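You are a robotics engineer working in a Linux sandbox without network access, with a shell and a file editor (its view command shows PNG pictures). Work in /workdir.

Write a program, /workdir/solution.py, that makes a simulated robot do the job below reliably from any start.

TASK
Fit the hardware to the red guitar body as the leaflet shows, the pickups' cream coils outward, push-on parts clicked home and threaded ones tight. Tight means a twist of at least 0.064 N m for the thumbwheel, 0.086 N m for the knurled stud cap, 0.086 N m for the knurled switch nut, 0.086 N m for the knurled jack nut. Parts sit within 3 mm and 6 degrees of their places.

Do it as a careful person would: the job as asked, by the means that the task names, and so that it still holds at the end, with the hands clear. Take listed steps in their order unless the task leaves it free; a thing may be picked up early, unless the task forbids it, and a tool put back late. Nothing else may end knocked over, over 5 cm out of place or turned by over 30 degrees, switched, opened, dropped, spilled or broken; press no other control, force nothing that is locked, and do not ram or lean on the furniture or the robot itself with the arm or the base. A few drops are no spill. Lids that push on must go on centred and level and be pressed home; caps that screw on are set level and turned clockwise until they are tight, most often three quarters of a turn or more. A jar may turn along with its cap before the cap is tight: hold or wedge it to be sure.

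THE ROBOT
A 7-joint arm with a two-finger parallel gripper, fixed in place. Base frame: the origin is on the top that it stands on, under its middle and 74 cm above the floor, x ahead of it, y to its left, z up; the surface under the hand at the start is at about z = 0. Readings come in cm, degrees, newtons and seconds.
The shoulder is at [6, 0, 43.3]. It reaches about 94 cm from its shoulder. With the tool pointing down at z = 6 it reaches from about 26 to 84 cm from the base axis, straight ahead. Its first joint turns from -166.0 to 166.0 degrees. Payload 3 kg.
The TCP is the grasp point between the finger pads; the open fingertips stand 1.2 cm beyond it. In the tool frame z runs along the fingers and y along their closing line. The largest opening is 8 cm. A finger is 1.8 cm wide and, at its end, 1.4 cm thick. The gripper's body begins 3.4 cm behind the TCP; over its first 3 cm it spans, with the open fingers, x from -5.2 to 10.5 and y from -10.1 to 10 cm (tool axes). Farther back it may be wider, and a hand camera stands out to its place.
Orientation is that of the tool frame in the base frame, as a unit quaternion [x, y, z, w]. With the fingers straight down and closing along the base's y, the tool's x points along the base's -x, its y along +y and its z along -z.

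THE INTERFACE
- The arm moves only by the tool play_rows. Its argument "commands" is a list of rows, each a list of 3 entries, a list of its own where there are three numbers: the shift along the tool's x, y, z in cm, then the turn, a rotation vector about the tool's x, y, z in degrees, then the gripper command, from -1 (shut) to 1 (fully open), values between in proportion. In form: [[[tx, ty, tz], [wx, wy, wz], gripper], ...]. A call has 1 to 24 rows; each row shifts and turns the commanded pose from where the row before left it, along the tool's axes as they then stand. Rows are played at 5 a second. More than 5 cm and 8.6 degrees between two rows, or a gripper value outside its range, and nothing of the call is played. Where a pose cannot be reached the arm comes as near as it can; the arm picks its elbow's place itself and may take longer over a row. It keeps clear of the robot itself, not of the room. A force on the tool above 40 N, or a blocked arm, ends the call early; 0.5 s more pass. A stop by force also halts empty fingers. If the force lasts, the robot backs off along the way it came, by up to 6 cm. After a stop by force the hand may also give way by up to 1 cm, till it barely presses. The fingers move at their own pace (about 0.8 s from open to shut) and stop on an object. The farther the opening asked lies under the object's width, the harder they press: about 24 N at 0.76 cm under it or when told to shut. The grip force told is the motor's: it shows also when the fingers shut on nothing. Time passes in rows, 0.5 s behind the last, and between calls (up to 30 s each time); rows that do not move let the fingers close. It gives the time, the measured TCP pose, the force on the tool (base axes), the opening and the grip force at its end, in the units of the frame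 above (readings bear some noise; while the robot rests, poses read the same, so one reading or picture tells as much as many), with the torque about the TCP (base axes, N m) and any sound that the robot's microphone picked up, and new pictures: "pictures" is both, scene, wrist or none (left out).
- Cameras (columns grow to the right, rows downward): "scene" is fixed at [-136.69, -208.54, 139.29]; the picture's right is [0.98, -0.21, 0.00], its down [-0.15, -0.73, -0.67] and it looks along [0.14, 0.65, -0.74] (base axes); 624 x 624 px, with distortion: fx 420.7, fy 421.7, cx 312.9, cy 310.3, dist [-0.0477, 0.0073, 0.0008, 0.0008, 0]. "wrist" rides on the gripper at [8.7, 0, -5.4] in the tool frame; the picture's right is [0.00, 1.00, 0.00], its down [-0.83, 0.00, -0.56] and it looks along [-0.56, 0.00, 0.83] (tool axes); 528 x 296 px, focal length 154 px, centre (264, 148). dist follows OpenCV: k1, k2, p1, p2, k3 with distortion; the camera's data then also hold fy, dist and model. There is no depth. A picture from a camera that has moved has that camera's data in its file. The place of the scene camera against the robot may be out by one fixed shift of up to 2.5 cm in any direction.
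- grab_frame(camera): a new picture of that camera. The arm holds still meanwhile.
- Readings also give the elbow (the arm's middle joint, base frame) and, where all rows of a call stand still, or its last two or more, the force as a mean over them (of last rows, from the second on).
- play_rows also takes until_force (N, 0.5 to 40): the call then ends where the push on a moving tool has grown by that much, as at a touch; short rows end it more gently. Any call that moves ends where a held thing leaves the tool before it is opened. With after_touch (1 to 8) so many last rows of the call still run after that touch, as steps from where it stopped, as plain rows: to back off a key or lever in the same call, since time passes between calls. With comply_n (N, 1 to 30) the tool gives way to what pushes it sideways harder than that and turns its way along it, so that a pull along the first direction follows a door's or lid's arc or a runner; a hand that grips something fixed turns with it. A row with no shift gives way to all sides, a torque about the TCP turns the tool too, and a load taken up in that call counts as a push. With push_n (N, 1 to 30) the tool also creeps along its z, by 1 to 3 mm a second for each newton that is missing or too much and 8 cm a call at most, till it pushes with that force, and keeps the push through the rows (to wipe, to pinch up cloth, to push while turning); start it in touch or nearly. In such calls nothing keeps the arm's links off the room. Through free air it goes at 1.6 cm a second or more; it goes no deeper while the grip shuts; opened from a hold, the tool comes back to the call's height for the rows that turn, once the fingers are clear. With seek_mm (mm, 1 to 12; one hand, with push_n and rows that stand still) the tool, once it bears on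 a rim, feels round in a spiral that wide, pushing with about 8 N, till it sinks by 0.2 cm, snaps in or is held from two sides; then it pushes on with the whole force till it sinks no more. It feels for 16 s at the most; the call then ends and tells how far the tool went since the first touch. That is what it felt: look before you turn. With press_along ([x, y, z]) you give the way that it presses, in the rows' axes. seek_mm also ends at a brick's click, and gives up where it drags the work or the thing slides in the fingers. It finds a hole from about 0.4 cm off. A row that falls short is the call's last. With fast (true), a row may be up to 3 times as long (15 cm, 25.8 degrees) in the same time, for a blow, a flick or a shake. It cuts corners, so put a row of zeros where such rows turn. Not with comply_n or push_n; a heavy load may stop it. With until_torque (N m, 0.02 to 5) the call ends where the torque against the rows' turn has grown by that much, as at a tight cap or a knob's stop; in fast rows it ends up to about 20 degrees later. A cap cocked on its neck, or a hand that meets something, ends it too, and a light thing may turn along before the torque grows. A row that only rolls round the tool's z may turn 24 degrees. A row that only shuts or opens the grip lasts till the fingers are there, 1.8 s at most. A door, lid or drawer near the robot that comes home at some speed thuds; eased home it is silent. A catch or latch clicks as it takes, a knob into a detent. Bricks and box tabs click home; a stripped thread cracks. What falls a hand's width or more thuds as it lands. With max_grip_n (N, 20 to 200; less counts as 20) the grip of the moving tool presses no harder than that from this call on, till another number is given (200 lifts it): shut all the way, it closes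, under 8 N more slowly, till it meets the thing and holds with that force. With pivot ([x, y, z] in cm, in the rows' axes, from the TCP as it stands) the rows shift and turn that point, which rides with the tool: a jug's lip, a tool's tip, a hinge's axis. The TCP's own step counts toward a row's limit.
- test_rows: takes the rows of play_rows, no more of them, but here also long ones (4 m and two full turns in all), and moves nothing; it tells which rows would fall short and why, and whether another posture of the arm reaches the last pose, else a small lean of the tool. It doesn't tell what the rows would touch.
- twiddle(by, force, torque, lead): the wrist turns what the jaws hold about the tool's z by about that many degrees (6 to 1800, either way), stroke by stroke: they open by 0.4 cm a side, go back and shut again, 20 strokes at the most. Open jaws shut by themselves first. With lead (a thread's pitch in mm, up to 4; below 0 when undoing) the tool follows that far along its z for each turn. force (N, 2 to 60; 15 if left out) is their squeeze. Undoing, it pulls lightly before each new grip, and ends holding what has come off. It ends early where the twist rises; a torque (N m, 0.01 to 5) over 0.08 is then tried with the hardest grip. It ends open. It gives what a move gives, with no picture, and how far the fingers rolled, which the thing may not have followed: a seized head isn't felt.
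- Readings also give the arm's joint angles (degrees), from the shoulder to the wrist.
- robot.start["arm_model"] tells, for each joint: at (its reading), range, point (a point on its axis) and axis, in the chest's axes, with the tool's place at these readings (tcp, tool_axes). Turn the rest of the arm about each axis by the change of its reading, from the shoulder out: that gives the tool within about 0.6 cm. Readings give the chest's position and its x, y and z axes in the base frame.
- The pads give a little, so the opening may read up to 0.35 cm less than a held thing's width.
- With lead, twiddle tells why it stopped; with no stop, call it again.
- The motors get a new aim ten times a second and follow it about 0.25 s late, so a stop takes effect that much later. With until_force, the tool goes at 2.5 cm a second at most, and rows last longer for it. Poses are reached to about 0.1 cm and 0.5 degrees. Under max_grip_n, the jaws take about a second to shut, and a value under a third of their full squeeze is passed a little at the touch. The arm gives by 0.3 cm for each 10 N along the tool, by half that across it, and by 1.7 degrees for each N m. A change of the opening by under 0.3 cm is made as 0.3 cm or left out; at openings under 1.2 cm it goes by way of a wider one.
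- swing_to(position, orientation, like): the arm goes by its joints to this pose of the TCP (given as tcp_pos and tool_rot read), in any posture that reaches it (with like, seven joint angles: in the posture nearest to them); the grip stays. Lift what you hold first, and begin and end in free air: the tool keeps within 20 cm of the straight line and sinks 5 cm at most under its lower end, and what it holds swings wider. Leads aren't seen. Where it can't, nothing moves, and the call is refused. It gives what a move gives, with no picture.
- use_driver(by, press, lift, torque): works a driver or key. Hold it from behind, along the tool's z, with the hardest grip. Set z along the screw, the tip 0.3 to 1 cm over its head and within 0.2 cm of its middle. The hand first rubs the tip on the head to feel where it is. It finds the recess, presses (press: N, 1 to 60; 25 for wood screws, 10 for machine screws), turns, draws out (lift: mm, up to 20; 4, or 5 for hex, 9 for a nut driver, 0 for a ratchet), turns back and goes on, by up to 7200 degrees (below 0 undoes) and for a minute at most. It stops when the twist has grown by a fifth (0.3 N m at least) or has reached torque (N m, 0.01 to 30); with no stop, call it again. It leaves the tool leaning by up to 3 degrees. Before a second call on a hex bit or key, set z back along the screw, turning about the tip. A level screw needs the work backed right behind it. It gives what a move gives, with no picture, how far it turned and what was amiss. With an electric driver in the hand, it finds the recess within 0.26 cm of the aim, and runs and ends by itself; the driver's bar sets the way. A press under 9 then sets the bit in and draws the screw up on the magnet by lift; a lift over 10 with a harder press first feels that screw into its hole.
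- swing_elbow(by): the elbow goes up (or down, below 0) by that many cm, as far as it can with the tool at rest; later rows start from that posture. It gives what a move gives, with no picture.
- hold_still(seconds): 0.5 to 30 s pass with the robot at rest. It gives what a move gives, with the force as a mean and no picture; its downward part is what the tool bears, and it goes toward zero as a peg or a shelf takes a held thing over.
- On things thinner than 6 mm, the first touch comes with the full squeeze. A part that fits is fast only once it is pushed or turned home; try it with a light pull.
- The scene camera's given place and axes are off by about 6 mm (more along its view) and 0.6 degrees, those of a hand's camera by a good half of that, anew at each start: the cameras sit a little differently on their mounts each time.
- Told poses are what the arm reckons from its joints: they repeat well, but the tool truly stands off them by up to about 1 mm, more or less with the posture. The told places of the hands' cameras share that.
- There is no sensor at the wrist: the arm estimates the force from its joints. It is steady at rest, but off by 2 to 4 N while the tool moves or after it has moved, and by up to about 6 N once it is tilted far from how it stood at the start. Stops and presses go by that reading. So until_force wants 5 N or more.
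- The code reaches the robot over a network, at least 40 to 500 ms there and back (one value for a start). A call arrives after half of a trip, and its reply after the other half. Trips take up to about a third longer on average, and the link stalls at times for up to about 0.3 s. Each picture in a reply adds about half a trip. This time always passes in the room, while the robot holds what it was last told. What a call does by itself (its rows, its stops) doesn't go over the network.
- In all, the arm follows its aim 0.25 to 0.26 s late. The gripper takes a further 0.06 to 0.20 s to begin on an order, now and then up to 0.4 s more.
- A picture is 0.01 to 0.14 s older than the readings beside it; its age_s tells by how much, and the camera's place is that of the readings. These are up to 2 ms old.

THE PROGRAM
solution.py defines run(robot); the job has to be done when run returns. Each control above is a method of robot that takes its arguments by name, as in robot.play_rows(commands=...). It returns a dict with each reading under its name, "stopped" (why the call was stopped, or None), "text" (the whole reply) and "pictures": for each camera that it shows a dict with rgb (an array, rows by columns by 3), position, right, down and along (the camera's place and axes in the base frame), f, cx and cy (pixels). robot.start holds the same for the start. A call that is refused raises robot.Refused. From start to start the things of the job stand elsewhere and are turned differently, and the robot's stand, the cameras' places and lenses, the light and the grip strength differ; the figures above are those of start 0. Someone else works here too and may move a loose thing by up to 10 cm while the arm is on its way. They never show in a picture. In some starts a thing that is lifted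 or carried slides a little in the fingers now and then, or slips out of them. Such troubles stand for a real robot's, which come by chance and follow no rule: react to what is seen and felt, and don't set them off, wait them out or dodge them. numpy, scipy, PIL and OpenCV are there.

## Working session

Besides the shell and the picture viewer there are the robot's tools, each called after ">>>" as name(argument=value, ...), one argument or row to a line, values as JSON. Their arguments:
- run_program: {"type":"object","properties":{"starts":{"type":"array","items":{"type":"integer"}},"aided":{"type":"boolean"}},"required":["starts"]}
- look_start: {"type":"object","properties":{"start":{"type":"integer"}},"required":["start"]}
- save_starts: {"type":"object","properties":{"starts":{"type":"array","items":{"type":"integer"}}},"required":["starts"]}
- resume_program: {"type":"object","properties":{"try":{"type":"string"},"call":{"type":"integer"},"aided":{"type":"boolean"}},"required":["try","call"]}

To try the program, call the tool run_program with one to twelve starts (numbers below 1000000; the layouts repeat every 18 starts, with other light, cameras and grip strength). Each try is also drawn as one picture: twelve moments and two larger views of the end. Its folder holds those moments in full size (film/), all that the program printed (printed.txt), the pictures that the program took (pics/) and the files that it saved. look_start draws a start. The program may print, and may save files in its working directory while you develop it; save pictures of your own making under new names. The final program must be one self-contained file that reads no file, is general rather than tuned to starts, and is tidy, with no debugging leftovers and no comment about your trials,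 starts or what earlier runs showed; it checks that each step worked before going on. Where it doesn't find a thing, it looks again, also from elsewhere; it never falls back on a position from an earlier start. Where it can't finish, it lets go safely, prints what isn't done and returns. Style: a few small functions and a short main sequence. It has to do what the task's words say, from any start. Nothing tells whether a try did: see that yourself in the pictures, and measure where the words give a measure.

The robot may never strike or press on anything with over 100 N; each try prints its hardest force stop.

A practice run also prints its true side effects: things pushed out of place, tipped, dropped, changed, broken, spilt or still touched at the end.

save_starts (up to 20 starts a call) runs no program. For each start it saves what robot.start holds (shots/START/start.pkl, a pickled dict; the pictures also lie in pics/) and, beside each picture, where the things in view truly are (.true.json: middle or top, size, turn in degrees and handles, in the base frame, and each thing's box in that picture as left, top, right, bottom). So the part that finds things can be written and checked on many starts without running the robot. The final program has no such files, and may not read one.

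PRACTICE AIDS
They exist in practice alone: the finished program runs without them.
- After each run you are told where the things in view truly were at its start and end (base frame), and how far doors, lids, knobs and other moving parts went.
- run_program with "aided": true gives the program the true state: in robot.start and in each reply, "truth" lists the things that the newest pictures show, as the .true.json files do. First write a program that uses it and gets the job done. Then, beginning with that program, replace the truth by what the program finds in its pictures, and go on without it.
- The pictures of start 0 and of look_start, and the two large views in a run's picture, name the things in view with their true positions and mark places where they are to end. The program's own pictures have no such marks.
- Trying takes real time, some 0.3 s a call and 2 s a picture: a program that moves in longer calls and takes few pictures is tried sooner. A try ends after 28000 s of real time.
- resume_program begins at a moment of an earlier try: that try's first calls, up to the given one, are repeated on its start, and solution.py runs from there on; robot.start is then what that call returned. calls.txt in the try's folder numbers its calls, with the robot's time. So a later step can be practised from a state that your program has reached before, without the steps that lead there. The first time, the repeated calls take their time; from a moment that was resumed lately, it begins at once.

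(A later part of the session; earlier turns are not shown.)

```bash
cd /workdir; ls; ls dev dev/src; wc -l dev/src/*; cat dev/src/p1_geometry.py dev/src/p2_models.py
```

```text
dev
pics
runs
shots
solution.py
start0
dev:
E.pkl
S.py
base0.py
base1.py
base2.py
bodyortho.npy
fit.py
kin.py
lay.py
layouts.py
leaf.py
leaf2.py
m1.py
m2.py
m3.py
m4.py
scenes.pkl
show.sh
src
t.py
t2.py
t3.py
t4.py
t5.py
t6.py
t7.py
truth.json
util.py
x008.npy

dev/src:
p1_geometry.py
p2_models.py
p3_vision.py
p4_scene.py
p5_arm.py
p6_planner.py
  140 dev/src/p1_geometry.py
  156 dev/src/p2_models.py
  211 dev/src/p3_vision.py
  101 dev/src/p4_scene.py
  117 dev/src/p5_arm.py
  177 dev/src/p6_planner.py
  902 total
"""Fits the hardware to the red guitar body, in the order of the leaflet.

Lengths are in cm and angles in degrees. A pose is a 4x4 matrix, in the base frame unless said otherwise.
"""
from collections import namedtuple
from dataclasses import dataclass, field
from functools import lru_cache
from itertools import product

import cv2
import numpy as np
from scipy.interpolate import CubicSpline
from scipy.ndimage import gaussian_filter1d
from scipy.spatial import cKDTree
from scipy.spatial.transform import Rotation

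inv, norm = np.linalg.inv, np.linalg.norm


class Trouble(Exception):
    """Something did not go as it should; the step may be tried again."""


# ---------------------------------------------------------------- geometry

X, Y, Z = range(3)


def turn(axis, degrees):
    """Turn about one axis; an array of angles gives an array of poses."""
    angle = np.radians(degrees)
    pose = np.tile(np.eye(4), np.shape(angle) + (1, 1))
    i, j = (axis + 1) % 3, (axis + 2) % 3
    pose[..., i, i] = pose[..., j, j] = np.cos(angle)
    pose[..., j, i], pose[..., i, j] = np.sin(angle), -np.sin(angle)
    return pose


def at(x=0.0, y=0.0, z=0.0, yaw=0.0):
    pose = turn(Z, yaw)
    pose[:3, 3] = x, y, z
    return pose


def motion(values):
    """Pose of a shift (three numbers) and a rotation vector (three more)."""
    pose = at(*values[:3])
    pose[:3, :3] = Rotation.from_rotvec(values[3:6], degrees=True).as_matrix()
    return pose


def rotation_vector(pose):
    return Rotation.from_matrix(pose[:3, :3]).as_rotvec(degrees=True)


def apply(pose, points):
    return np.asarray(points) @ pose[:3, :3].T + pose[:3, 3]


def unit(vectors):
    return vectors / norm(vectors, axis=-1, keepdims=True)


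def wrap(degrees, period=360):
    return (degrees + period / 2) % period - period / 2


def heading(vector):
    return np.degrees(np.arctan2(vector[1], vector[0]))


def lattice(*axes):
    return np.stack(np.meshgrid(*axes, indexing="ij"), -1)


def raised(xy, z):
    return np.concatenate([xy, np.broadcast_to(z, xy.shape[:-1])[..., None]], -1)


def between(start, goal, step):
    """Poses on the straight way from one pose to another, at most `step` and 8 degrees apart."""
    shift, twist = goal[:3, 3] - start[:3, 3], rotation_vector(inv(start) @ goal)
    shares = np.linspace(0, 1, 2 + int(max(norm(shift) / step, norm(twist) / 8)))
    return np.array([at(*shift * share) @ start @ motion([0, 0, 0, *twist * share]) for share in shares])


def pointing_down(pitch=0.0):
    """Fingers down and closing along y, the camera looking along +x; a negative pitch raises the camera."""
    return turn(Y, 180 - pitch)


class Block(namedtuple("Block", "x y half_x half_y radius bottom top colour")):
    """An upright prism with rounded corners. One without a colour is a hole in those before it."""

    def outside(self, xy):
        """Signed distance from the rim, seen from above."""
        excess = np.abs(xy - (self.x, self.y)) - (self.half_x - self.radius, self.half_y - self.radius)
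        return norm(np.maximum(excess, 0), axis=-1) + np.minimum(excess.max(-1), 0) - self.radius

    def rim(self):
        """Points along the rim, anticlockwise."""
        angles = np.radians(np.arange(3, 366, 6))
        outward = np.c_[np.cos(angles), np.sin(angles)]
        corners = np.sign(outward) * (self.half_x - self.radius, self.half_y - self.radius)
        return evenly(corners + self.radius * outward + (self.x, self.y))


class Slab:
    """An upright prism with a smooth outline through the given points."""

    def __init__(self, points, bottom, top, colour):
        self.bottom, self.top, self.colour = bottom, top, colour
        knots = np.r_[0, np.cumsum(norm(np.diff(points, axis=0), axis=1) ** 0.5)]
        curve = CubicSpline(knots, points)(np.linspace(0, knots[-1], 600))
        self.outline = evenly(np.vstack([curve, curve[:1]]), 500)
        self.tree = cKDTree(self.outline)
        self.outward = unit(np.roll(self.outline, -1, 0) - np.roll(self.outline, 1, 0))[:, ::-1] * (1, -1)

    def outside(self, xy):
        distance, nearest = self.tree.query(xy)
        return distance * np.sign(((xy - self.outline[nearest]) * self.outward[nearest]).sum(-1))

    def rim(self):
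        return self.outline[::2]


def evenly(loop, count=None):
    """Evenly spaced points along a line that ends where it began."""
    length = np.r_[0, np.cumsum(norm(np.diff(loop, axis=0), axis=1))]
    places = np.linspace(0, length[-1], count or int(np.clip(length[-1] / 0.15, 12, 90)), endpoint=False)
    return np.stack([np.interp(places, length, column) for column in loop.T], 1)


def disc(radius, bottom, top, colour, x=0.0, y=0.0):
    return Block(x, y, radius, radius, radius, bottom, top, colour)


def hole(radius, top, x=0.0, y=0.0):
    return disc(radius, top, top, None, x, y)


# ---------------------------------------------------------------- the things

TABLE, RED, WOOD, BRASS, ORANGE, CREAM, CHROME, BLACK = range(8)
LIGHT, PALE = 8, 9  # all but TABLE and BLACK; BRASS, CREAM or CHROME
TINTS = np.array([  # log brightness, red over green and green over blue, each relative to the table
    (0, 0, 0), (-.18, .68, .06), (.03, .29, .40), (.1, .27, .76), (-.04, .53, .58), (.56, .1, .26),
    (.6, .03, .05), (-.68, .04, .05)])
BOARD_TOP, PEG_TOP, BODY_TOP = 0.8, 1.7, 4.2
FINGERTIP = 1.2

# The tool's pose in the frame of the part. With `aside`, the hand stands off to one side and the jaws sweep the part in.
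Grip = namedtuple("Grip", "pose width cost aside", defaults=[0.0])


@dataclass(eq=False)
class Kind:
    """A thing as it lies at rest: the origin is under its middle."""
    name: str
    blocks: list
    period: int = 360                  # it looks the same after this turn
    grips: list = field(default_factory=list)
    pegged: bool = False               # it waits on the pegs of a board
    drop: float = 0.0                  # it may be let go this far over its seat
    rest: float = 0.0                  # how far over its seat it stands before it is pushed or turned home
    turns: int = 0                     # length of its thread
    torque: float = 0.0                # twist that counts as tight, N m
    twist_at: float = 0.0              # height of the TCP over its seat for the last turns
    click: float = 0.0                 # push that clicks it home, N
    span: float = 0.0                  # opening at which the fingertips press on it
    upend: np.ndarray = field(default_factory=lambda: np.eye(4))  # its frame, seen from its seat
    hull: np.ndarray = None            # points that span its silhouette, if it has no flat face on top

    def __post_init__(self):
        self.solids = [block for block in self.blocks if block.colour is not None]
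        self.points = np.vstack([raised(block.rim()[::2], z) for block in self.solids for z in (block.bottom, block.top)])
        self.radius, self.height = norm(self.points[:, :2], axis=1).max(), self.points[:, 2].max()


@dataclass(eq=False)
class Thing:
    kind: Kind
    pose: np.ndarray


def grips(width, sole, x=0.0, y=0.0, yaw=0.0, pitches=(0,), cost=0.0):
    """Ways to pinch a part at (x, y), with the lowest edge of the fingers `sole` over its foot."""
    ways = []
    for pitch in pitches:
        tool = pointing_down(pitch) @ at(-.6 * np.clip(pitch / 45, -1, 1), 0, -.8)
        lowest = apply(tool, [(-.9, 0, FINGERTIP), (.9, 0, FINGERTIP)])[:, 2].min()
        ways.append(Grip(at(x, y, sole - lowest, yaw) @ tool, width, cost + abs(pitch) / 10))
    return ways


@lru_cache(None)
def rough_grips(kind):
    """Further ways to get hold of a part in an awkward place, good only for moving it; the easiest first."""
    ways = []
    for yaw in np.arange(0, 360, 7.5 if kind.radius < 2 else 90):
        long, width, _ = np.ptp(apply(at(yaw=-yaw), kind.points), axis=0)
        room = min(3.6 - width / 2, 2.8)
        for along, aside in product((0, -1, 1), (0, -.5, .5, -1, 1)):
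            x, y = at(yaw=yaw)[:2, 0] * along * np.clip(long / 2 - 1.3, .5, 4)
            ways += [way._replace(aside=aside * room) for way in
                     grips(width, min(kind.height / 10, .15), x, y, yaw, (0, 25, -25, -45, -52),
                           cost=2 * abs(along) + abs(aside * room) + 2 * (kind is TIP) * width) if room > 0]
    return sorted(ways, key=lambda way: way.cost)


def lying(profile, lean):
    """Pose and surface points of a turned shape, given as (height, radius) pairs, that lies on its side."""
    length, radius = np.max(profile, axis=0)
    pose = at(z=radius * 0.92) @ turn(Y, 90 - lean) @ at(z=-length / 2)
    spins = turn(Z, np.arange(0, 360, 15))
    return pose, apply(pose, np.vstack([spins[:, :3, :3] @ (r, 0, z) for z, r in profile]))


LEANS = (0, -15, 15, -30, -45)


def on_peg(width, below):
    """Grips that reach below a part while it is on its peg, and grips for when it lies flat."""
    return grips(width, -below, pitches=(0, 15)) + grips(width, .03, pitches=(0, 15), cost=2)


WHEEL = Kind("thumbwheel", [disc(.88, 0, .4, BRASS), hole(.25, .4)], 15, on_peg(1.75, .5),
             pegged=True, rest=.4, turns=6, torque=.064, twist_at=.9)
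TAILPIECE = Kind("tailpiece", [Block(0, 0, 5, .85, .85, 0, .8, CHROME), hole(.35, .8, -4.1), hole(.35, .8, 4.1),
                               Block(0, 0, 3, .8, .1, .8, 1.4, CHROME)], 180, grips(1.7, .15, pitches=LEANS))
CAP = Kind("stud cap", [disc(.8, 0, 1.05, CHROME), disc(.68, 1.05, 1.25, CHROME)], 15,
           grips(1.55, .4) + grips(1.55, .1, pitches=LEANS[1:]), rest=.33, turns=3, torque=.086, twist_at=1.85)
BRIDGE = Kind("bridge", [Block(0, 0, 4.3, .6, .6, 0, .7, PALE), hole(.24, .7, -3.7), hole(.24, .7, 3.7),
                         Block(0, 0, 3.1, .6, .1, .7, 1.0, PALE), Block(0, 0, 3.05, .22, .05, 1.0, 1.25, PALE)],
              180, grips(1.2, .15, pitches=LEANS))
PICKUP = Kind("pickup", [Block(-.95, 0, .95, 3.45, .95, 0, 2.3, BLACK), Block(.95, 0, .95, 3.45, .95, 0, 2.3, CREAM)]
              + [disc(.27, 2.3, 2.3, CHROME, -.95, y) for y in np.arange(-2.5, 3)], 360,
              [way for yaw in range(0, 360, 90) for way in grips(3.8 if yaw % 180 else 6.9, 1.4, yaw=yaw, pitches=LEANS[:3])],
              drop=.6)
RING = Kind("pickup ring", [Block(0, 0, 2.3, 4.45, .4, 0, .7, CREAM), Block(0, 0, 1.93, 3.5, .1, .7, .7, None)], 180,
            grips(.9, .3, y=-3.98) + grips(.9, .3, y=3.98), pegged=True, drop=.75, rest=.05, click=30, span=7.2)
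DISC = Kind("switch disc", [disc(1.7, 0, .2, CREAM), hole(.62, .2)], 15, on_peg(3.35, .2), pegged=True, drop=.3)
SWITCH_NUT = Kind("switch nut", [disc(.98, 0, .6, BRASS), hole(.6, .6)], 15, on_peg(1.95, .3),
                  pegged=True, rest=.52, turns=6, torque=.086, twist_at=1.25)
JACK_PLATE = Kind("jack plate", [Block(0, 0, 1.8, 1.8, .5, 0, .2, BLACK), hole(.5, .2)], 90, on_peg(3.6, .2),
                  pegged=True, drop=.3)
JACK_NUT = Kind("jack nut", [disc(.83, 0, .6, CHROME), hole(.5, .6)], 15, on_peg(1.7, .3),
                pegged=True, rest=.52, turns=6, torque=.086, twist_at=1.25)
CONTROL_PLATE = Kind("control plate", [Block(0, 0, 7.9, 1.7, 1.7, 0, .2, CHROME)]
                     + [hole(.48, .2, x) for x in (-6, -2, 2, 6)], 180,
                     [way for x in (0, -4, 4, -6, 6) for way in grips(3.4, -.2, x, cost=abs(x) / 4)
                      + grips(3.4, .03, x, cost=3 + abs(x) / 4)], pegged=True, drop=.8)
CREAM_KNOB, BLACK_KNOB = (
    Kind(name, [disc(1.2, 0, 1.2, colour), disc(1.1, 1.2, 1.4, colour), disc(.7, 1.4, 1.4, BRASS)], 15,
         grips(2.4, .7) + grips(2.4, .45, pitches=LEANS[1:]), rest=.7, click=14)
    for name, colour in (("cream knob", CREAM), ("black knob", BLACK)))
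TIP_AT_REST, TIP_HULL = lying([(0, .37), (1.15, .5), (1.7, .27)], 5)
TIP = Kind("switch tip", [Block(0, 0, .85, .48, .4, 0, .95, ORANGE)], 360,
           [Grip(at(.3, 0, .52) @ pointing_down(-50) @ at(.6, 0, -.9), 1.0, 0)],
           rest=.55, click=14, upend=inv(TIP_AT_REST), hull=TIP_HULL)

POSTS, STUDS = [(-5.91, 3.7), (-5.91, -3.7)], [(-10.51, 4.1), (-10.51, -4.1)]
SWITCH, JACK, CAVITIES = (15.09, 9.95), (-16.7, 6.6), (-1.53, 8.69)
CONTROLS = at(-8.72, -10.84, BODY_TOP, 8)
SHAFTS = [tuple(apply(CONTROLS, (x, 0, 0))[:2]) for x in (-6, -2, 2, 6)]
OUTLINE = [
    (19.0, 2.9), (17.9, 3.7), (16.9, 5.5), (17.73, 7.35), (20.48, 8.96), (21.52, 10.95), (20.16, 12.55), (16.25, 13.64),
    (11.04, 12.58), (6.38, 11.06), (1.75, 11.78), (-3.2, 14.66), (-9.1, 16.24), (-14.51, 15.21), (-18.44, 11.92),
    (-20.73, 6.88), (-21.41, .07), (-20.44, -6.79), (-18.15, -11.87), (-14.37, -15.13), (-9.42, -16.26), (-3.53, -14.91),
    (.65, -12.15), (4.86, -10.69), (9.48, -11.71), (13.57, -12.65), (17.19, -11.63), (18.18, -10.36), (17.62, -8.67),
    (15.69, -7.67), (14.41, -6.09), (15.28, -4.18), (17.7, -3.68), (19.1, -2.9)]
BODY = Kind("guitar body", [Slab(OUTLINE, 0, BODY_TOP, RED)]
            + [Block(x, 0, 2, 3.55, .3, BODY_TOP, BODY_TOP, None) for x in CAVITIES]
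            + [Block(16.3, 0, 4, 2.75, .4, BODY_TOP, BODY_TOP, None)])
FITTINGS = Kind("fittings of the body", [disc(.45, BODY_TOP, 6.2, CHROME, *xy) for xy in POSTS + STUDS]
                + [disc(.45, BODY_TOP, 5.4, BRASS, *xy) for xy in SHAFTS]
                + [disc(.6, BODY_TOP, 6.35, CHROME, *SWITCH), disc(.5, BODY_TOP, 5.05, CHROME, *JACK)]
                + [disc(.8, 1.4, 2.8, CHROME, *xy) for xy in ((-22, 0), (22.1, 10.8))])
BOARD = Kind("parts board", [Block(0, 0, 8, 8.5, .05, 0, BOARD_TOP, LIGHT)], 180)
LEAFLET_FOOT = Kind("leaflet", [Block(0, 0, 21, 7, .1, 0, 0, LIGHT)], 180)
LEAFLET = Kind("leaflet", [Block(0, 8.8 + z * .29, 22.5, 11.2 - z * .29, .1, z - 2, z, LIGHT) for z in range(2, 30, 2)],
               hull=np.array([(x, z * .577, z) for x in (-21, 21) for z in (0, 26.4)]))
STAND = Kind("robot stand", [disc(11, 0, 7, BLACK), Block(-2.42, 4.3, 17.08, 17.4, .1, 7, 10, BLACK),
                             Block(6, 0, 10.4, 9.6, 9.6, 10, 30, BLACK)])

PLAINEST_FIRST = [CONTROL_PLATE, RING, PICKUP, TAILPIECE, DISC, JACK_PLATE, CREAM_KNOB, BLACK_KNOB, WHEEL, SWITCH_NUT, TIP,
                  BRIDGE, CAP, JACK_NUT]
STEPS = (  # what the leaflet shows: each part with its seat in the frame of the body
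    [(WHEEL, at(*xy, 4.7)) for xy in POSTS] + [(TAILPIECE, at(STUDS[0][0], 0, 4.6, 90))]
    + [(CAP, at(*xy, 5.4)) for xy in STUDS] + [(BRIDGE, at(POSTS[0][0], 0, 5.1, 90))]
    + [(PICKUP, at(CAVITIES[0], 0, 2.9, 180)), (PICKUP, at(CAVITIES[1], 0, 2.9))]
    + [(RING, at(x, 0, BODY_TOP)) for x in CAVITIES]
    + [(DISC, at(*SWITCH, BODY_TOP)), (SWITCH_NUT, at(*SWITCH, 4.4)), (TIP, at(*SWITCH, 5.45))]
    + [(JACK_PLATE, at(*JACK, BODY_TOP)), (JACK_NUT, at(*JACK, 4.4)), (CONTROL_PLATE, CONTROLS)]
    + [(kind, at(*xy, 4.6)) for kind, xy in zip((CREAM_KNOB, BLACK_KNOB) * 2, SHAFTS)])
```

```bash
cd /workdir; cat dev/src/p3_vision.py dev/src/p4_scene.py
```

```text
# ---------------------------------------------------------------- seeing

class View:
    """A picture of the hand's camera. `mount` corrects the place and the axes that the camera is told to have."""

    def __init__(self, picture, tool, opening):
        self.rgb, self.tool = picture["rgb"].astype(np.float32), tool
        self.focal, self.centre = picture["f"], np.array([picture["cx"], picture["cy"]]) - 0.5
        self.told = at(*picture["position"])
        self.told[:3, :3] = Rotation.from_matrix(np.c_[picture["right"], picture["down"], picture["along"]]).as_matrix()
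        self.mount, self.colours = np.zeros(6), None
        self.free = np.zeros(self.rgb.shape[:2], np.float32)
        self.free[2:int(0.89 * len(self.free)), 2:-2] = 1
        for side, (near, far) in product((-1, 1), (((1.15, 1.6), (-.9, 1.9)), ((-.9, 1.9), (-3.4, 4.2)))):
            self.hide(apply(tool, [(x, side * (opening / 2 + y), z) for x in (-1.15, 1.15) for z, thick in (near, far)
                                   for y in (max(-.12, thick - 2.5), thick)]))

    @property
    def camera(self):
        return self.told @ motion(self.mount)

    def pixels(self, points, camera=None):
        local = apply(inv(self.camera if camera is None else camera), points)
        return local[..., :2] / np.maximum(local[..., 2:], 0.05) * self.focal + self.centre

    def hide(self, points):
        """Leave out the part of the picture that the hull of these points covers."""
        points = points[apply(inv(self.camera), points)[:, 2] > 0.5]
        if len(points) > 2:
            cv2.fillConvexPoly(self.free, cv2.convexHull(self.pixels(points).round().astype(np.int32)), 0)

    def classify(self, grey):
        """Tell for each pixel how likely each colour is, given the table's colour."""
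        tint = tints(self.rgb, grey)
        bare = (np.abs(tint) < (.45, .08, .1)).all(-1) & (self.free > 0)
        if bare.mean() > 0.1:
            tint[..., 0] -= np.median(tint[bare, 0])
        tint[..., 1:] = cv2.GaussianBlur(tint[..., 1:], (0, 0), 0.6)
        fits = np.stack([1 / (1 + (((tint - mean) / (.22, .08, .12)) ** 2).sum(-1) / 6) ** 4 for mean in TINTS])
        fits /= fits.sum(0)
        self.colours = np.float32([*fits, 1 - fits[TABLE] - fits[BLACK], fits[BRASS] + fits[CREAM] + fits[CHROME]])


def tints(rgb, grey):
    return ((np.log(rgb + 8) - np.log(grey + 8)) @ np.array([(1 / 3, 1, 0), (1 / 3, -1, 1), (1 / 3, 0, -1)])).astype(np.float32)


def table_colour(views):
    pixels = np.vstack([cv2.blur(view.rgb, (5, 5))[view.free > 0][::7] for view in views])
    level = pixels.mean(1)
    return np.median(pixels[(np.ptp(pixels, axis=1) < 0.25 * level) & (level > 30) & (level < 125)], axis=0)


def sample(image, pixels):
    shape = pixels.shape[:-1]
    pixels = pixels.reshape(-1, shape[-1], 2).astype(np.float32)
    return cv2.remap(image, pixels, None, cv2.INTER_LINEAR).reshape(shape + image.shape[2:])


def blend(views, points, colours):
    """How likely the colours are at these points, and how well the points are seen; near, steep views count most."""
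    total, weights = np.zeros((len(colours),) + points.shape[:-1]), np.zeros(points.shape[:-1])
    for view in views:
        pixels, rays = view.pixels(points), view.camera[:3, 3] - points
        weight = sample(view.free, pixels) * (30 * rays[..., 2] / (rays ** 2).sum(-1)) ** 4
        total += [weight * sample(view.colours[colour], pixels) for colour in colours]
        weights += weight
    return total / (weights + 1e-4), weights


@lru_cache(None)
def pattern(kind, step):
    """For each colour on a thing's top, points with weights: positive on that colour, negative around it."""
    rim = np.vstack([block.rim() for block in kind.blocks])
    reach = np.ceil((np.abs(rim).max(0) + 5 * step + .6) / step)
    xy = lattice(*(np.arange(-n, n + 1) * step for n in reach))
    paint, level = np.full(xy.shape[:2], -1), np.full(xy.shape[:2], kind.blocks[0].top)
    for block in kind.blocks:
        inside = block.outside(xy) < 0
        paint[inside], level[inside] = -1 if block.colour is None else block.colour, block.top
    layers = {}
    for colour in set(paint.flat) - {-1}:
        own = paint == colour
        around = ~own & (cv2.distanceTransform(np.uint8(~own), cv2.DIST_L2, 5) * step < .45 + 2 * step)
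        layers[colour] = raised(xy, level)[own | around], (own / own.sum() - around / around.sum())[own | around]
    return layers


def grain(kind):
    """Spacing at which a thing is searched for."""
    return 0.5 if np.abs(kind.blocks[0].rim()).max() > 8.2 else 0.2


def search(views, kind, xy, floor, allowed):
    """The best matches of a thing on a lattice of places with these floor heights, as (score, pose), best first."""
    step, layers = grain(kind), pattern(kind, grain(kind) / 2)
    top = np.mean([np.average(points[:, 2], weights=weights > 0) for points, weights in layers.values()])
    maps, seen = blend(views, raised(xy, floor + top), list(layers))
    seen = np.float32(seen > .01)
    maps = [np.where(seen, image, cv2.blur(image * seen, (25, 25)) / (cv2.blur(seen, (25, 25)) + 1e-3)) for image in maps]
    reach = int(max(norm(points[:, :2], axis=1).max() for points, _ in layers.values()) / step) + 2
    edges = (np.arange(-reach, reach + 2) - .5) * step
    best, yaws = np.zeros(floor.shape), np.zeros(floor.shape)
    for yaw in np.arange(0, kind.period, 15 if kind.period == 15 else np.clip(200 // reach, 3, 15)):
        score = 0
        for image, (points, weights) in zip(maps, layers.values()):
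            kernel = np.histogram2d(*apply(at(yaw=yaw + .1), points)[:, :2].T + 1e-3, edges, weights=weights)[0]
            score = score + cv2.filter2D(np.float32(image), -1, kernel, borderType=cv2.BORDER_CONSTANT) / len(layers)
        yaws[score > best], best = yaw, np.maximum(best, score)
    best *= allowed * cv2.dilate(seen, np.ones((9, 9)))
    peaks = np.argwhere((best == cv2.dilate(best, np.ones((7, 7)))) & (best > 0.1))
    return sorted(((best[i, j], at(*xy[i, j], floor[i, j], yaws[i, j])) for i, j in peaks), key=lambda hit: -hit[0])[:60]


def likeness(views, kind, pose):
    """How well the pictures show this thing at this pose: near 1 for a perfect match, near 0 for none."""
    scores = []
    for colour, (points, weights) in pattern(kind, grain(kind) / 2).items():
        (shown,), seen = blend(views, apply(pose, points), [colour])
        own, around = ((sign * weights > 0) & (seen > 1e-3) for sign in (1, -1))
        scores.append(shown[own].mean() - shown[around].mean() if own.sum() > 4 and around.sum() > 4 else 0)
    return np.mean(scores)


def outlines(kind, eye):
    """Edges of a thing seen from `eye`, all in its own frame: points, tangents, the colour inside and weights."""
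    if kind.hull is not None:
        ahead = unit(kind.hull.mean(0) - eye)
        across = unit(np.cross(ahead, (.6, .8, 0)))
        flat = unit(kind.hull - eye) @ np.c_[across, np.cross(across, ahead)]
        order = cv2.convexHull(np.float32(flat * 100), returnPoints=False).ravel()
        loop = evenly(kind.hull[np.r_[order, order[0]]], 40)
        yield loop, unit(np.roll(loop, -1, 0) - np.roll(loop, 1, 0)), kind.blocks[0].colour, np.ones(len(loop))
        return
    for block in kind.blocks:
        rim = raised(block.rim(), block.top)[::-1 if block.colour is None else 1]
        tangents = unit(np.roll(rim, -1, 0) - np.roll(rim, 1, 0))
        facing = (np.cross(tangents, (0, 0, 1)) * unit(eye - rim)).sum(1)
        weights = np.where(facing * (block.top - block.bottom) > .05, .25, 1.0)
        for other in kind.blocks:
            if other is not block and other.colour is not None and other.top > block.top:
                for z in (other.bottom, other.top):
                    sight = rim + (eye - rim) * (max(z, block.top) - block.top) / (eye[2] - block.top)
                    weights[other.outside(sight[:, :2]) < .06] = 0
            elif other is not block and other.colour is None and block.colour is not None:
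                weights[other.outside(rim[:, :2]) < .3] = 0
        yield rim, tangents, kind.blocks[0].colour if block.colour is None else block.colour, weights


def edges_in(view, kind, pose, reach):
    """Look `reach` pixels to either side of each edge of the model for the edge in the picture."""
    found, steps = [], np.arange(-reach - 2, reach + 2.01, .25)
    for points, tangents, colour, weights in outlines(kind, apply(inv(pose), view.camera[:3, 3])):
        pixels = view.pixels(apply(pose, points))
        along = unit(view.pixels(apply(pose, points + .01 * tangents)) - pixels + 1e-9)
        normals = along[:, ::-1] * (-1, 1)
        lines = pixels[:, None] + normals[:, None] * steps[:, None]
        profile = sum(sample(view.rgb, lines + k * along[:, None]) for k in (-.7, 0, .7)) / 3
        slope = norm(gaussian_filter1d(profile, 2.4, axis=1, order=1), axis=-1) * 4
        own = sample(view.colours[colour], lines)
        peak = (slope >= np.roll(slope, 1, 1)) & (slope >= np.roll(slope, -1, 1))
        merit = peak * np.sqrt(slope) * (np.maximum(np.roll(own, 5, 1) - np.roll(own, -5, 1), 0) + .05)
        best = 8 + np.argmax((merit * np.exp(-(steps / reach) ** 2))[:, 8:-8], axis=1)
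        rows = np.arange(len(points))
        before, here, after = (slope[rows, best + k] for k in (-1, 0, 1))
        offsets = steps[best] + .25 * np.clip((before - after) / (2 * (before - 2 * here + after) - 1e-6), -1, 1)
        seen = (weights > 0) & (sample(view.free, lines)[:, 4:-4].min(1) > .99)
        seen &= apply(inv(view.camera) @ pose, points)[:, 2] > 1
        weights = weights * peak[rows, best] * np.clip(here / 8, 0, 1)
        found.append(np.c_[points, pixels + normals * offsets[:, None], normals, weights][seen])
    return np.vstack(found)


Fit = namedtuple("Fit", "pose mount support spread")
FLAT, HELD, MOUNT_PLAY = (1, 1, 0, 0, 0, 15), (.3, .05, .1, 0, 5, 1), (.3, .3, .3, .4, .4, .4)


def fit(views, kind, pose, freedom=FLAT, reach=6.0, frame=None, mount_freedom=(0,) * 6):
    """Move a thing's model, with the given freedom in `frame`, until its edges lie on those in the pictures."""
    freedom, frame = np.r_[freedom, mount_freedom].astype(float), pose if frame is None else frame
    freedom[5] *= kind.period > 15
    free, state, mount = np.flatnonzero(freedom), np.zeros(12), views[0].mount

    def moved(state):
        return frame @ motion(state) @ inv(frame) @ pose

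    def misfit(state, edges):
        return np.concatenate([
            ((view.pixels(apply(moved(state), seen[:, :3]), view.told @ motion(mount + state[6:])) - seen[:, 3:5])
             * seen[:, 5:7]).sum(1) for view, seen in zip(views, edges)])

    for span in np.geomspace(reach, 1.5, 4):
        edges = [edges_in(view, kind, moved(state), span) for view in views]
        strength = np.concatenate([seen[:, 7] for seen in edges])
        for _ in range(4):
            errors = misfit(state, edges)
            slopes = np.stack([(misfit(state + 1e-3 * np.eye(12)[k], edges) - errors) / 1e-3 for k in free], 1)
            weights = strength / (1 + (errors / (span / 3)) ** 2) ** 2
            stiffness = slopes.T @ (slopes * weights[:, None]) + np.diag(freedom[free] ** -2)
            state[free] -= np.linalg.solve(stiffness, slopes.T @ (weights * errors) + state[free] / freedom[free] ** 2)
        for view in views:
            view.mount = mount + state[6:]
    spread = np.zeros(12)
    spread[free] = np.sqrt(np.diag(inv(stiffness)))
    return Fit(moved(state), mount + state[6:], weights.sum() / (len(weights) + 5), spread)


def best_fit(views, kind, poses, **options):
    return max((fit(views, kind, pose, **options) for pose in poses), key=lambda result: result.support)


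# ---------------------------------------------------------------- what lies where

def distance(things, points, steep=1.0):
    """Distance of each point from the nearest of the things, up to 4 cm; heights count `steep` times."""
    nearest, low, high = np.full(len(points), 4.0), points.min(0) - 4, points.max(0) + 4
    for thing in things:
        origin, reach = thing.pose[:3, 3], (thing.kind.radius, thing.kind.radius, thing.kind.height + 2)
        if (origin + reach < low).any() or (origin - reach > high).any():
            continue
        local = apply(inv(thing.pose), points)
        for block in thing.kind.solids:
            rise = np.maximum(block.bottom - local[:, 2], local[:, 2] - block.top) * steep
            close = rise < nearest
            if close.any():
                nearest[close] = np.minimum(nearest[close], np.maximum(block.outside(local[close, :2]), rise[close]))
    return nearest


def beside(thing, xy):
    """Distance of places from a thing's outline, seen from above."""
    local = apply(inv(thing.pose), raised(xy, 0))[..., :2]
    return np.min([block.outside(local) for block in thing.kind.solids], axis=0)


def corners(thing):
    return apply(thing.pose, thing.kind.points)


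class Scene:
    """The places of the table, the body, the leaflet, the boards and the parts."""

    def __init__(self):
        self.table = self.body = self.leaflet = None
        self.boards, self.loose, self.pegs, self.steps_done = [], [], [], []

    def fitted(self):
        return [Thing(kind, self.body.pose @ seat @ kind.upend) for kind, seat in self.steps_done]

    def obstacles(self, but=None):
        fixed = [Thing(STAND, at()), self.body, self.body and Thing(FITTINGS, self.body.pose), self.leaflet]
        return [thing for thing in fixed + self.boards + self.pegs + self.loose + self.fitted() if thing not in (None, but)]

    def shade(self, view):
        """Leave out of a view what the stand and the leaflet hide."""
        for block in STAND.blocks:
            view.hide(corners(Thing(Kind("", [block]), at())))
        if self.leaflet:
            view.hide(corners(self.leaflet))

    def find_furniture(self, views):
        xy = lattice(np.arange(-45, 105, .5), np.arange(-100, 100, .5))
        level = np.zeros(xy.shape[:2])
        (bare,), _ = blend(views, raised(xy, 0), [TABLE])
        _, patches = cv2.connectedComponents(cv2.erode(np.uint8(bare > .7), np.ones((5, 5))))
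        near = patches[(norm(xy, axis=-1) < 45) & (patches > 0)]
        middle, (long, wide), yaw = cv2.minAreaRect(np.float32(xy[np.isin(patches, np.flatnonzero(np.bincount(near) > 200))]))
        self.table = Thing(Kind("table", [Block(0, 0, long / 2 + 1, wide / 2 + 1, 0, -9, 0, TABLE)]), at(*middle, 0, yaw))
        inland = beside(self.table, xy) < -7
        hits = search(views, BODY, xy, level, inland)
        if not hits or hits[0][0] < .4:
            raise Trouble("the guitar body is not in sight")
        self.body = Thing(BODY, fit(views, BODY, hits[0][1], mount_freedom=MOUNT_PLAY).pose)
        inland &= beside(self.body, xy) > 7
        for score, pose in search(views, LEAFLET_FOOT, xy, level, inland)[:1]:
            away = (pose[:2, 3] - self.body.pose[:2, 3]) @ pose[:2, 1] > 0
            feet = [pose @ at(yaw=0 if away else 180) @ at(x, -7) for x in (-4, -2, 0, 2, 4)]
            self.leaflet = Thing(LEAFLET, best_fit(views, LEAFLET, feet, reach=10).pose)
        for view in views:
            self.shade(view)
        self.boards = []
        for score, pose in search(views, BOARD, xy, level, inland):
            if score > .3 and all(beside(board, pose[:2, 3]) > 5 for board in self.boards):
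                self.boards.append(Thing(BOARD, best_fit(views, BOARD, (pose, pose @ at(yaw=90))).pose))

    def floor(self, kind, xy):
        """Height at which a part of this kind would lie at these places."""
        level = np.zeros(xy.shape[:-1])
        for board in self.boards:
            level[beside(board, xy) < 0] = PEG_TOP if kind.pegged else BOARD_TOP
        level[beside(self.body, xy) < 0] = BODY_TOP
        return level

    def find_parts(self, views, wanted):
        """Find the wanted parts; where two matches overlap, the one that explains more of the pictures stands."""
        low, high = corners(self.table)[:, :2].min(0), corners(self.table)[:, :2].max(0)
        xy = lattice(*(np.arange(max(a, -70), min(b, 90), .2) for a, b in zip(low, high)))
        allowed = (beside(self.table, xy) < -3) & (distance(
            self.fitted() + [Thing(FITTINGS, self.body.pose)], raised(xy, 5).reshape(-1, 3), 0) > .5).reshape(xy.shape[:2])
        floors = {pegged: self.floor(kind, xy) for pegged, kind in ((True, WHEEL), (False, CAP))}
        self.loose, missing, self.hits = [], list(wanted), []
        for kind in (kind for kind in PLAINEST_FIRST if kind in wanted):
            hits = search(views, kind, xy, floors[kind.pegged], allowed)
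            for score, pose in sorted(hits, key=lambda hit: -hit[0] - .15 * (hit[1][2, 3] == PEG_TOP)):
                if all(beside(other, pose[:2, 3]) > .4 for other in self.loose):
                    self.hits.append((score, Thing(kind, pose)))
                    if kind in missing:
                        self.loose.append(Thing(kind, pose))
                        missing.remove(kind)
        return missing
```

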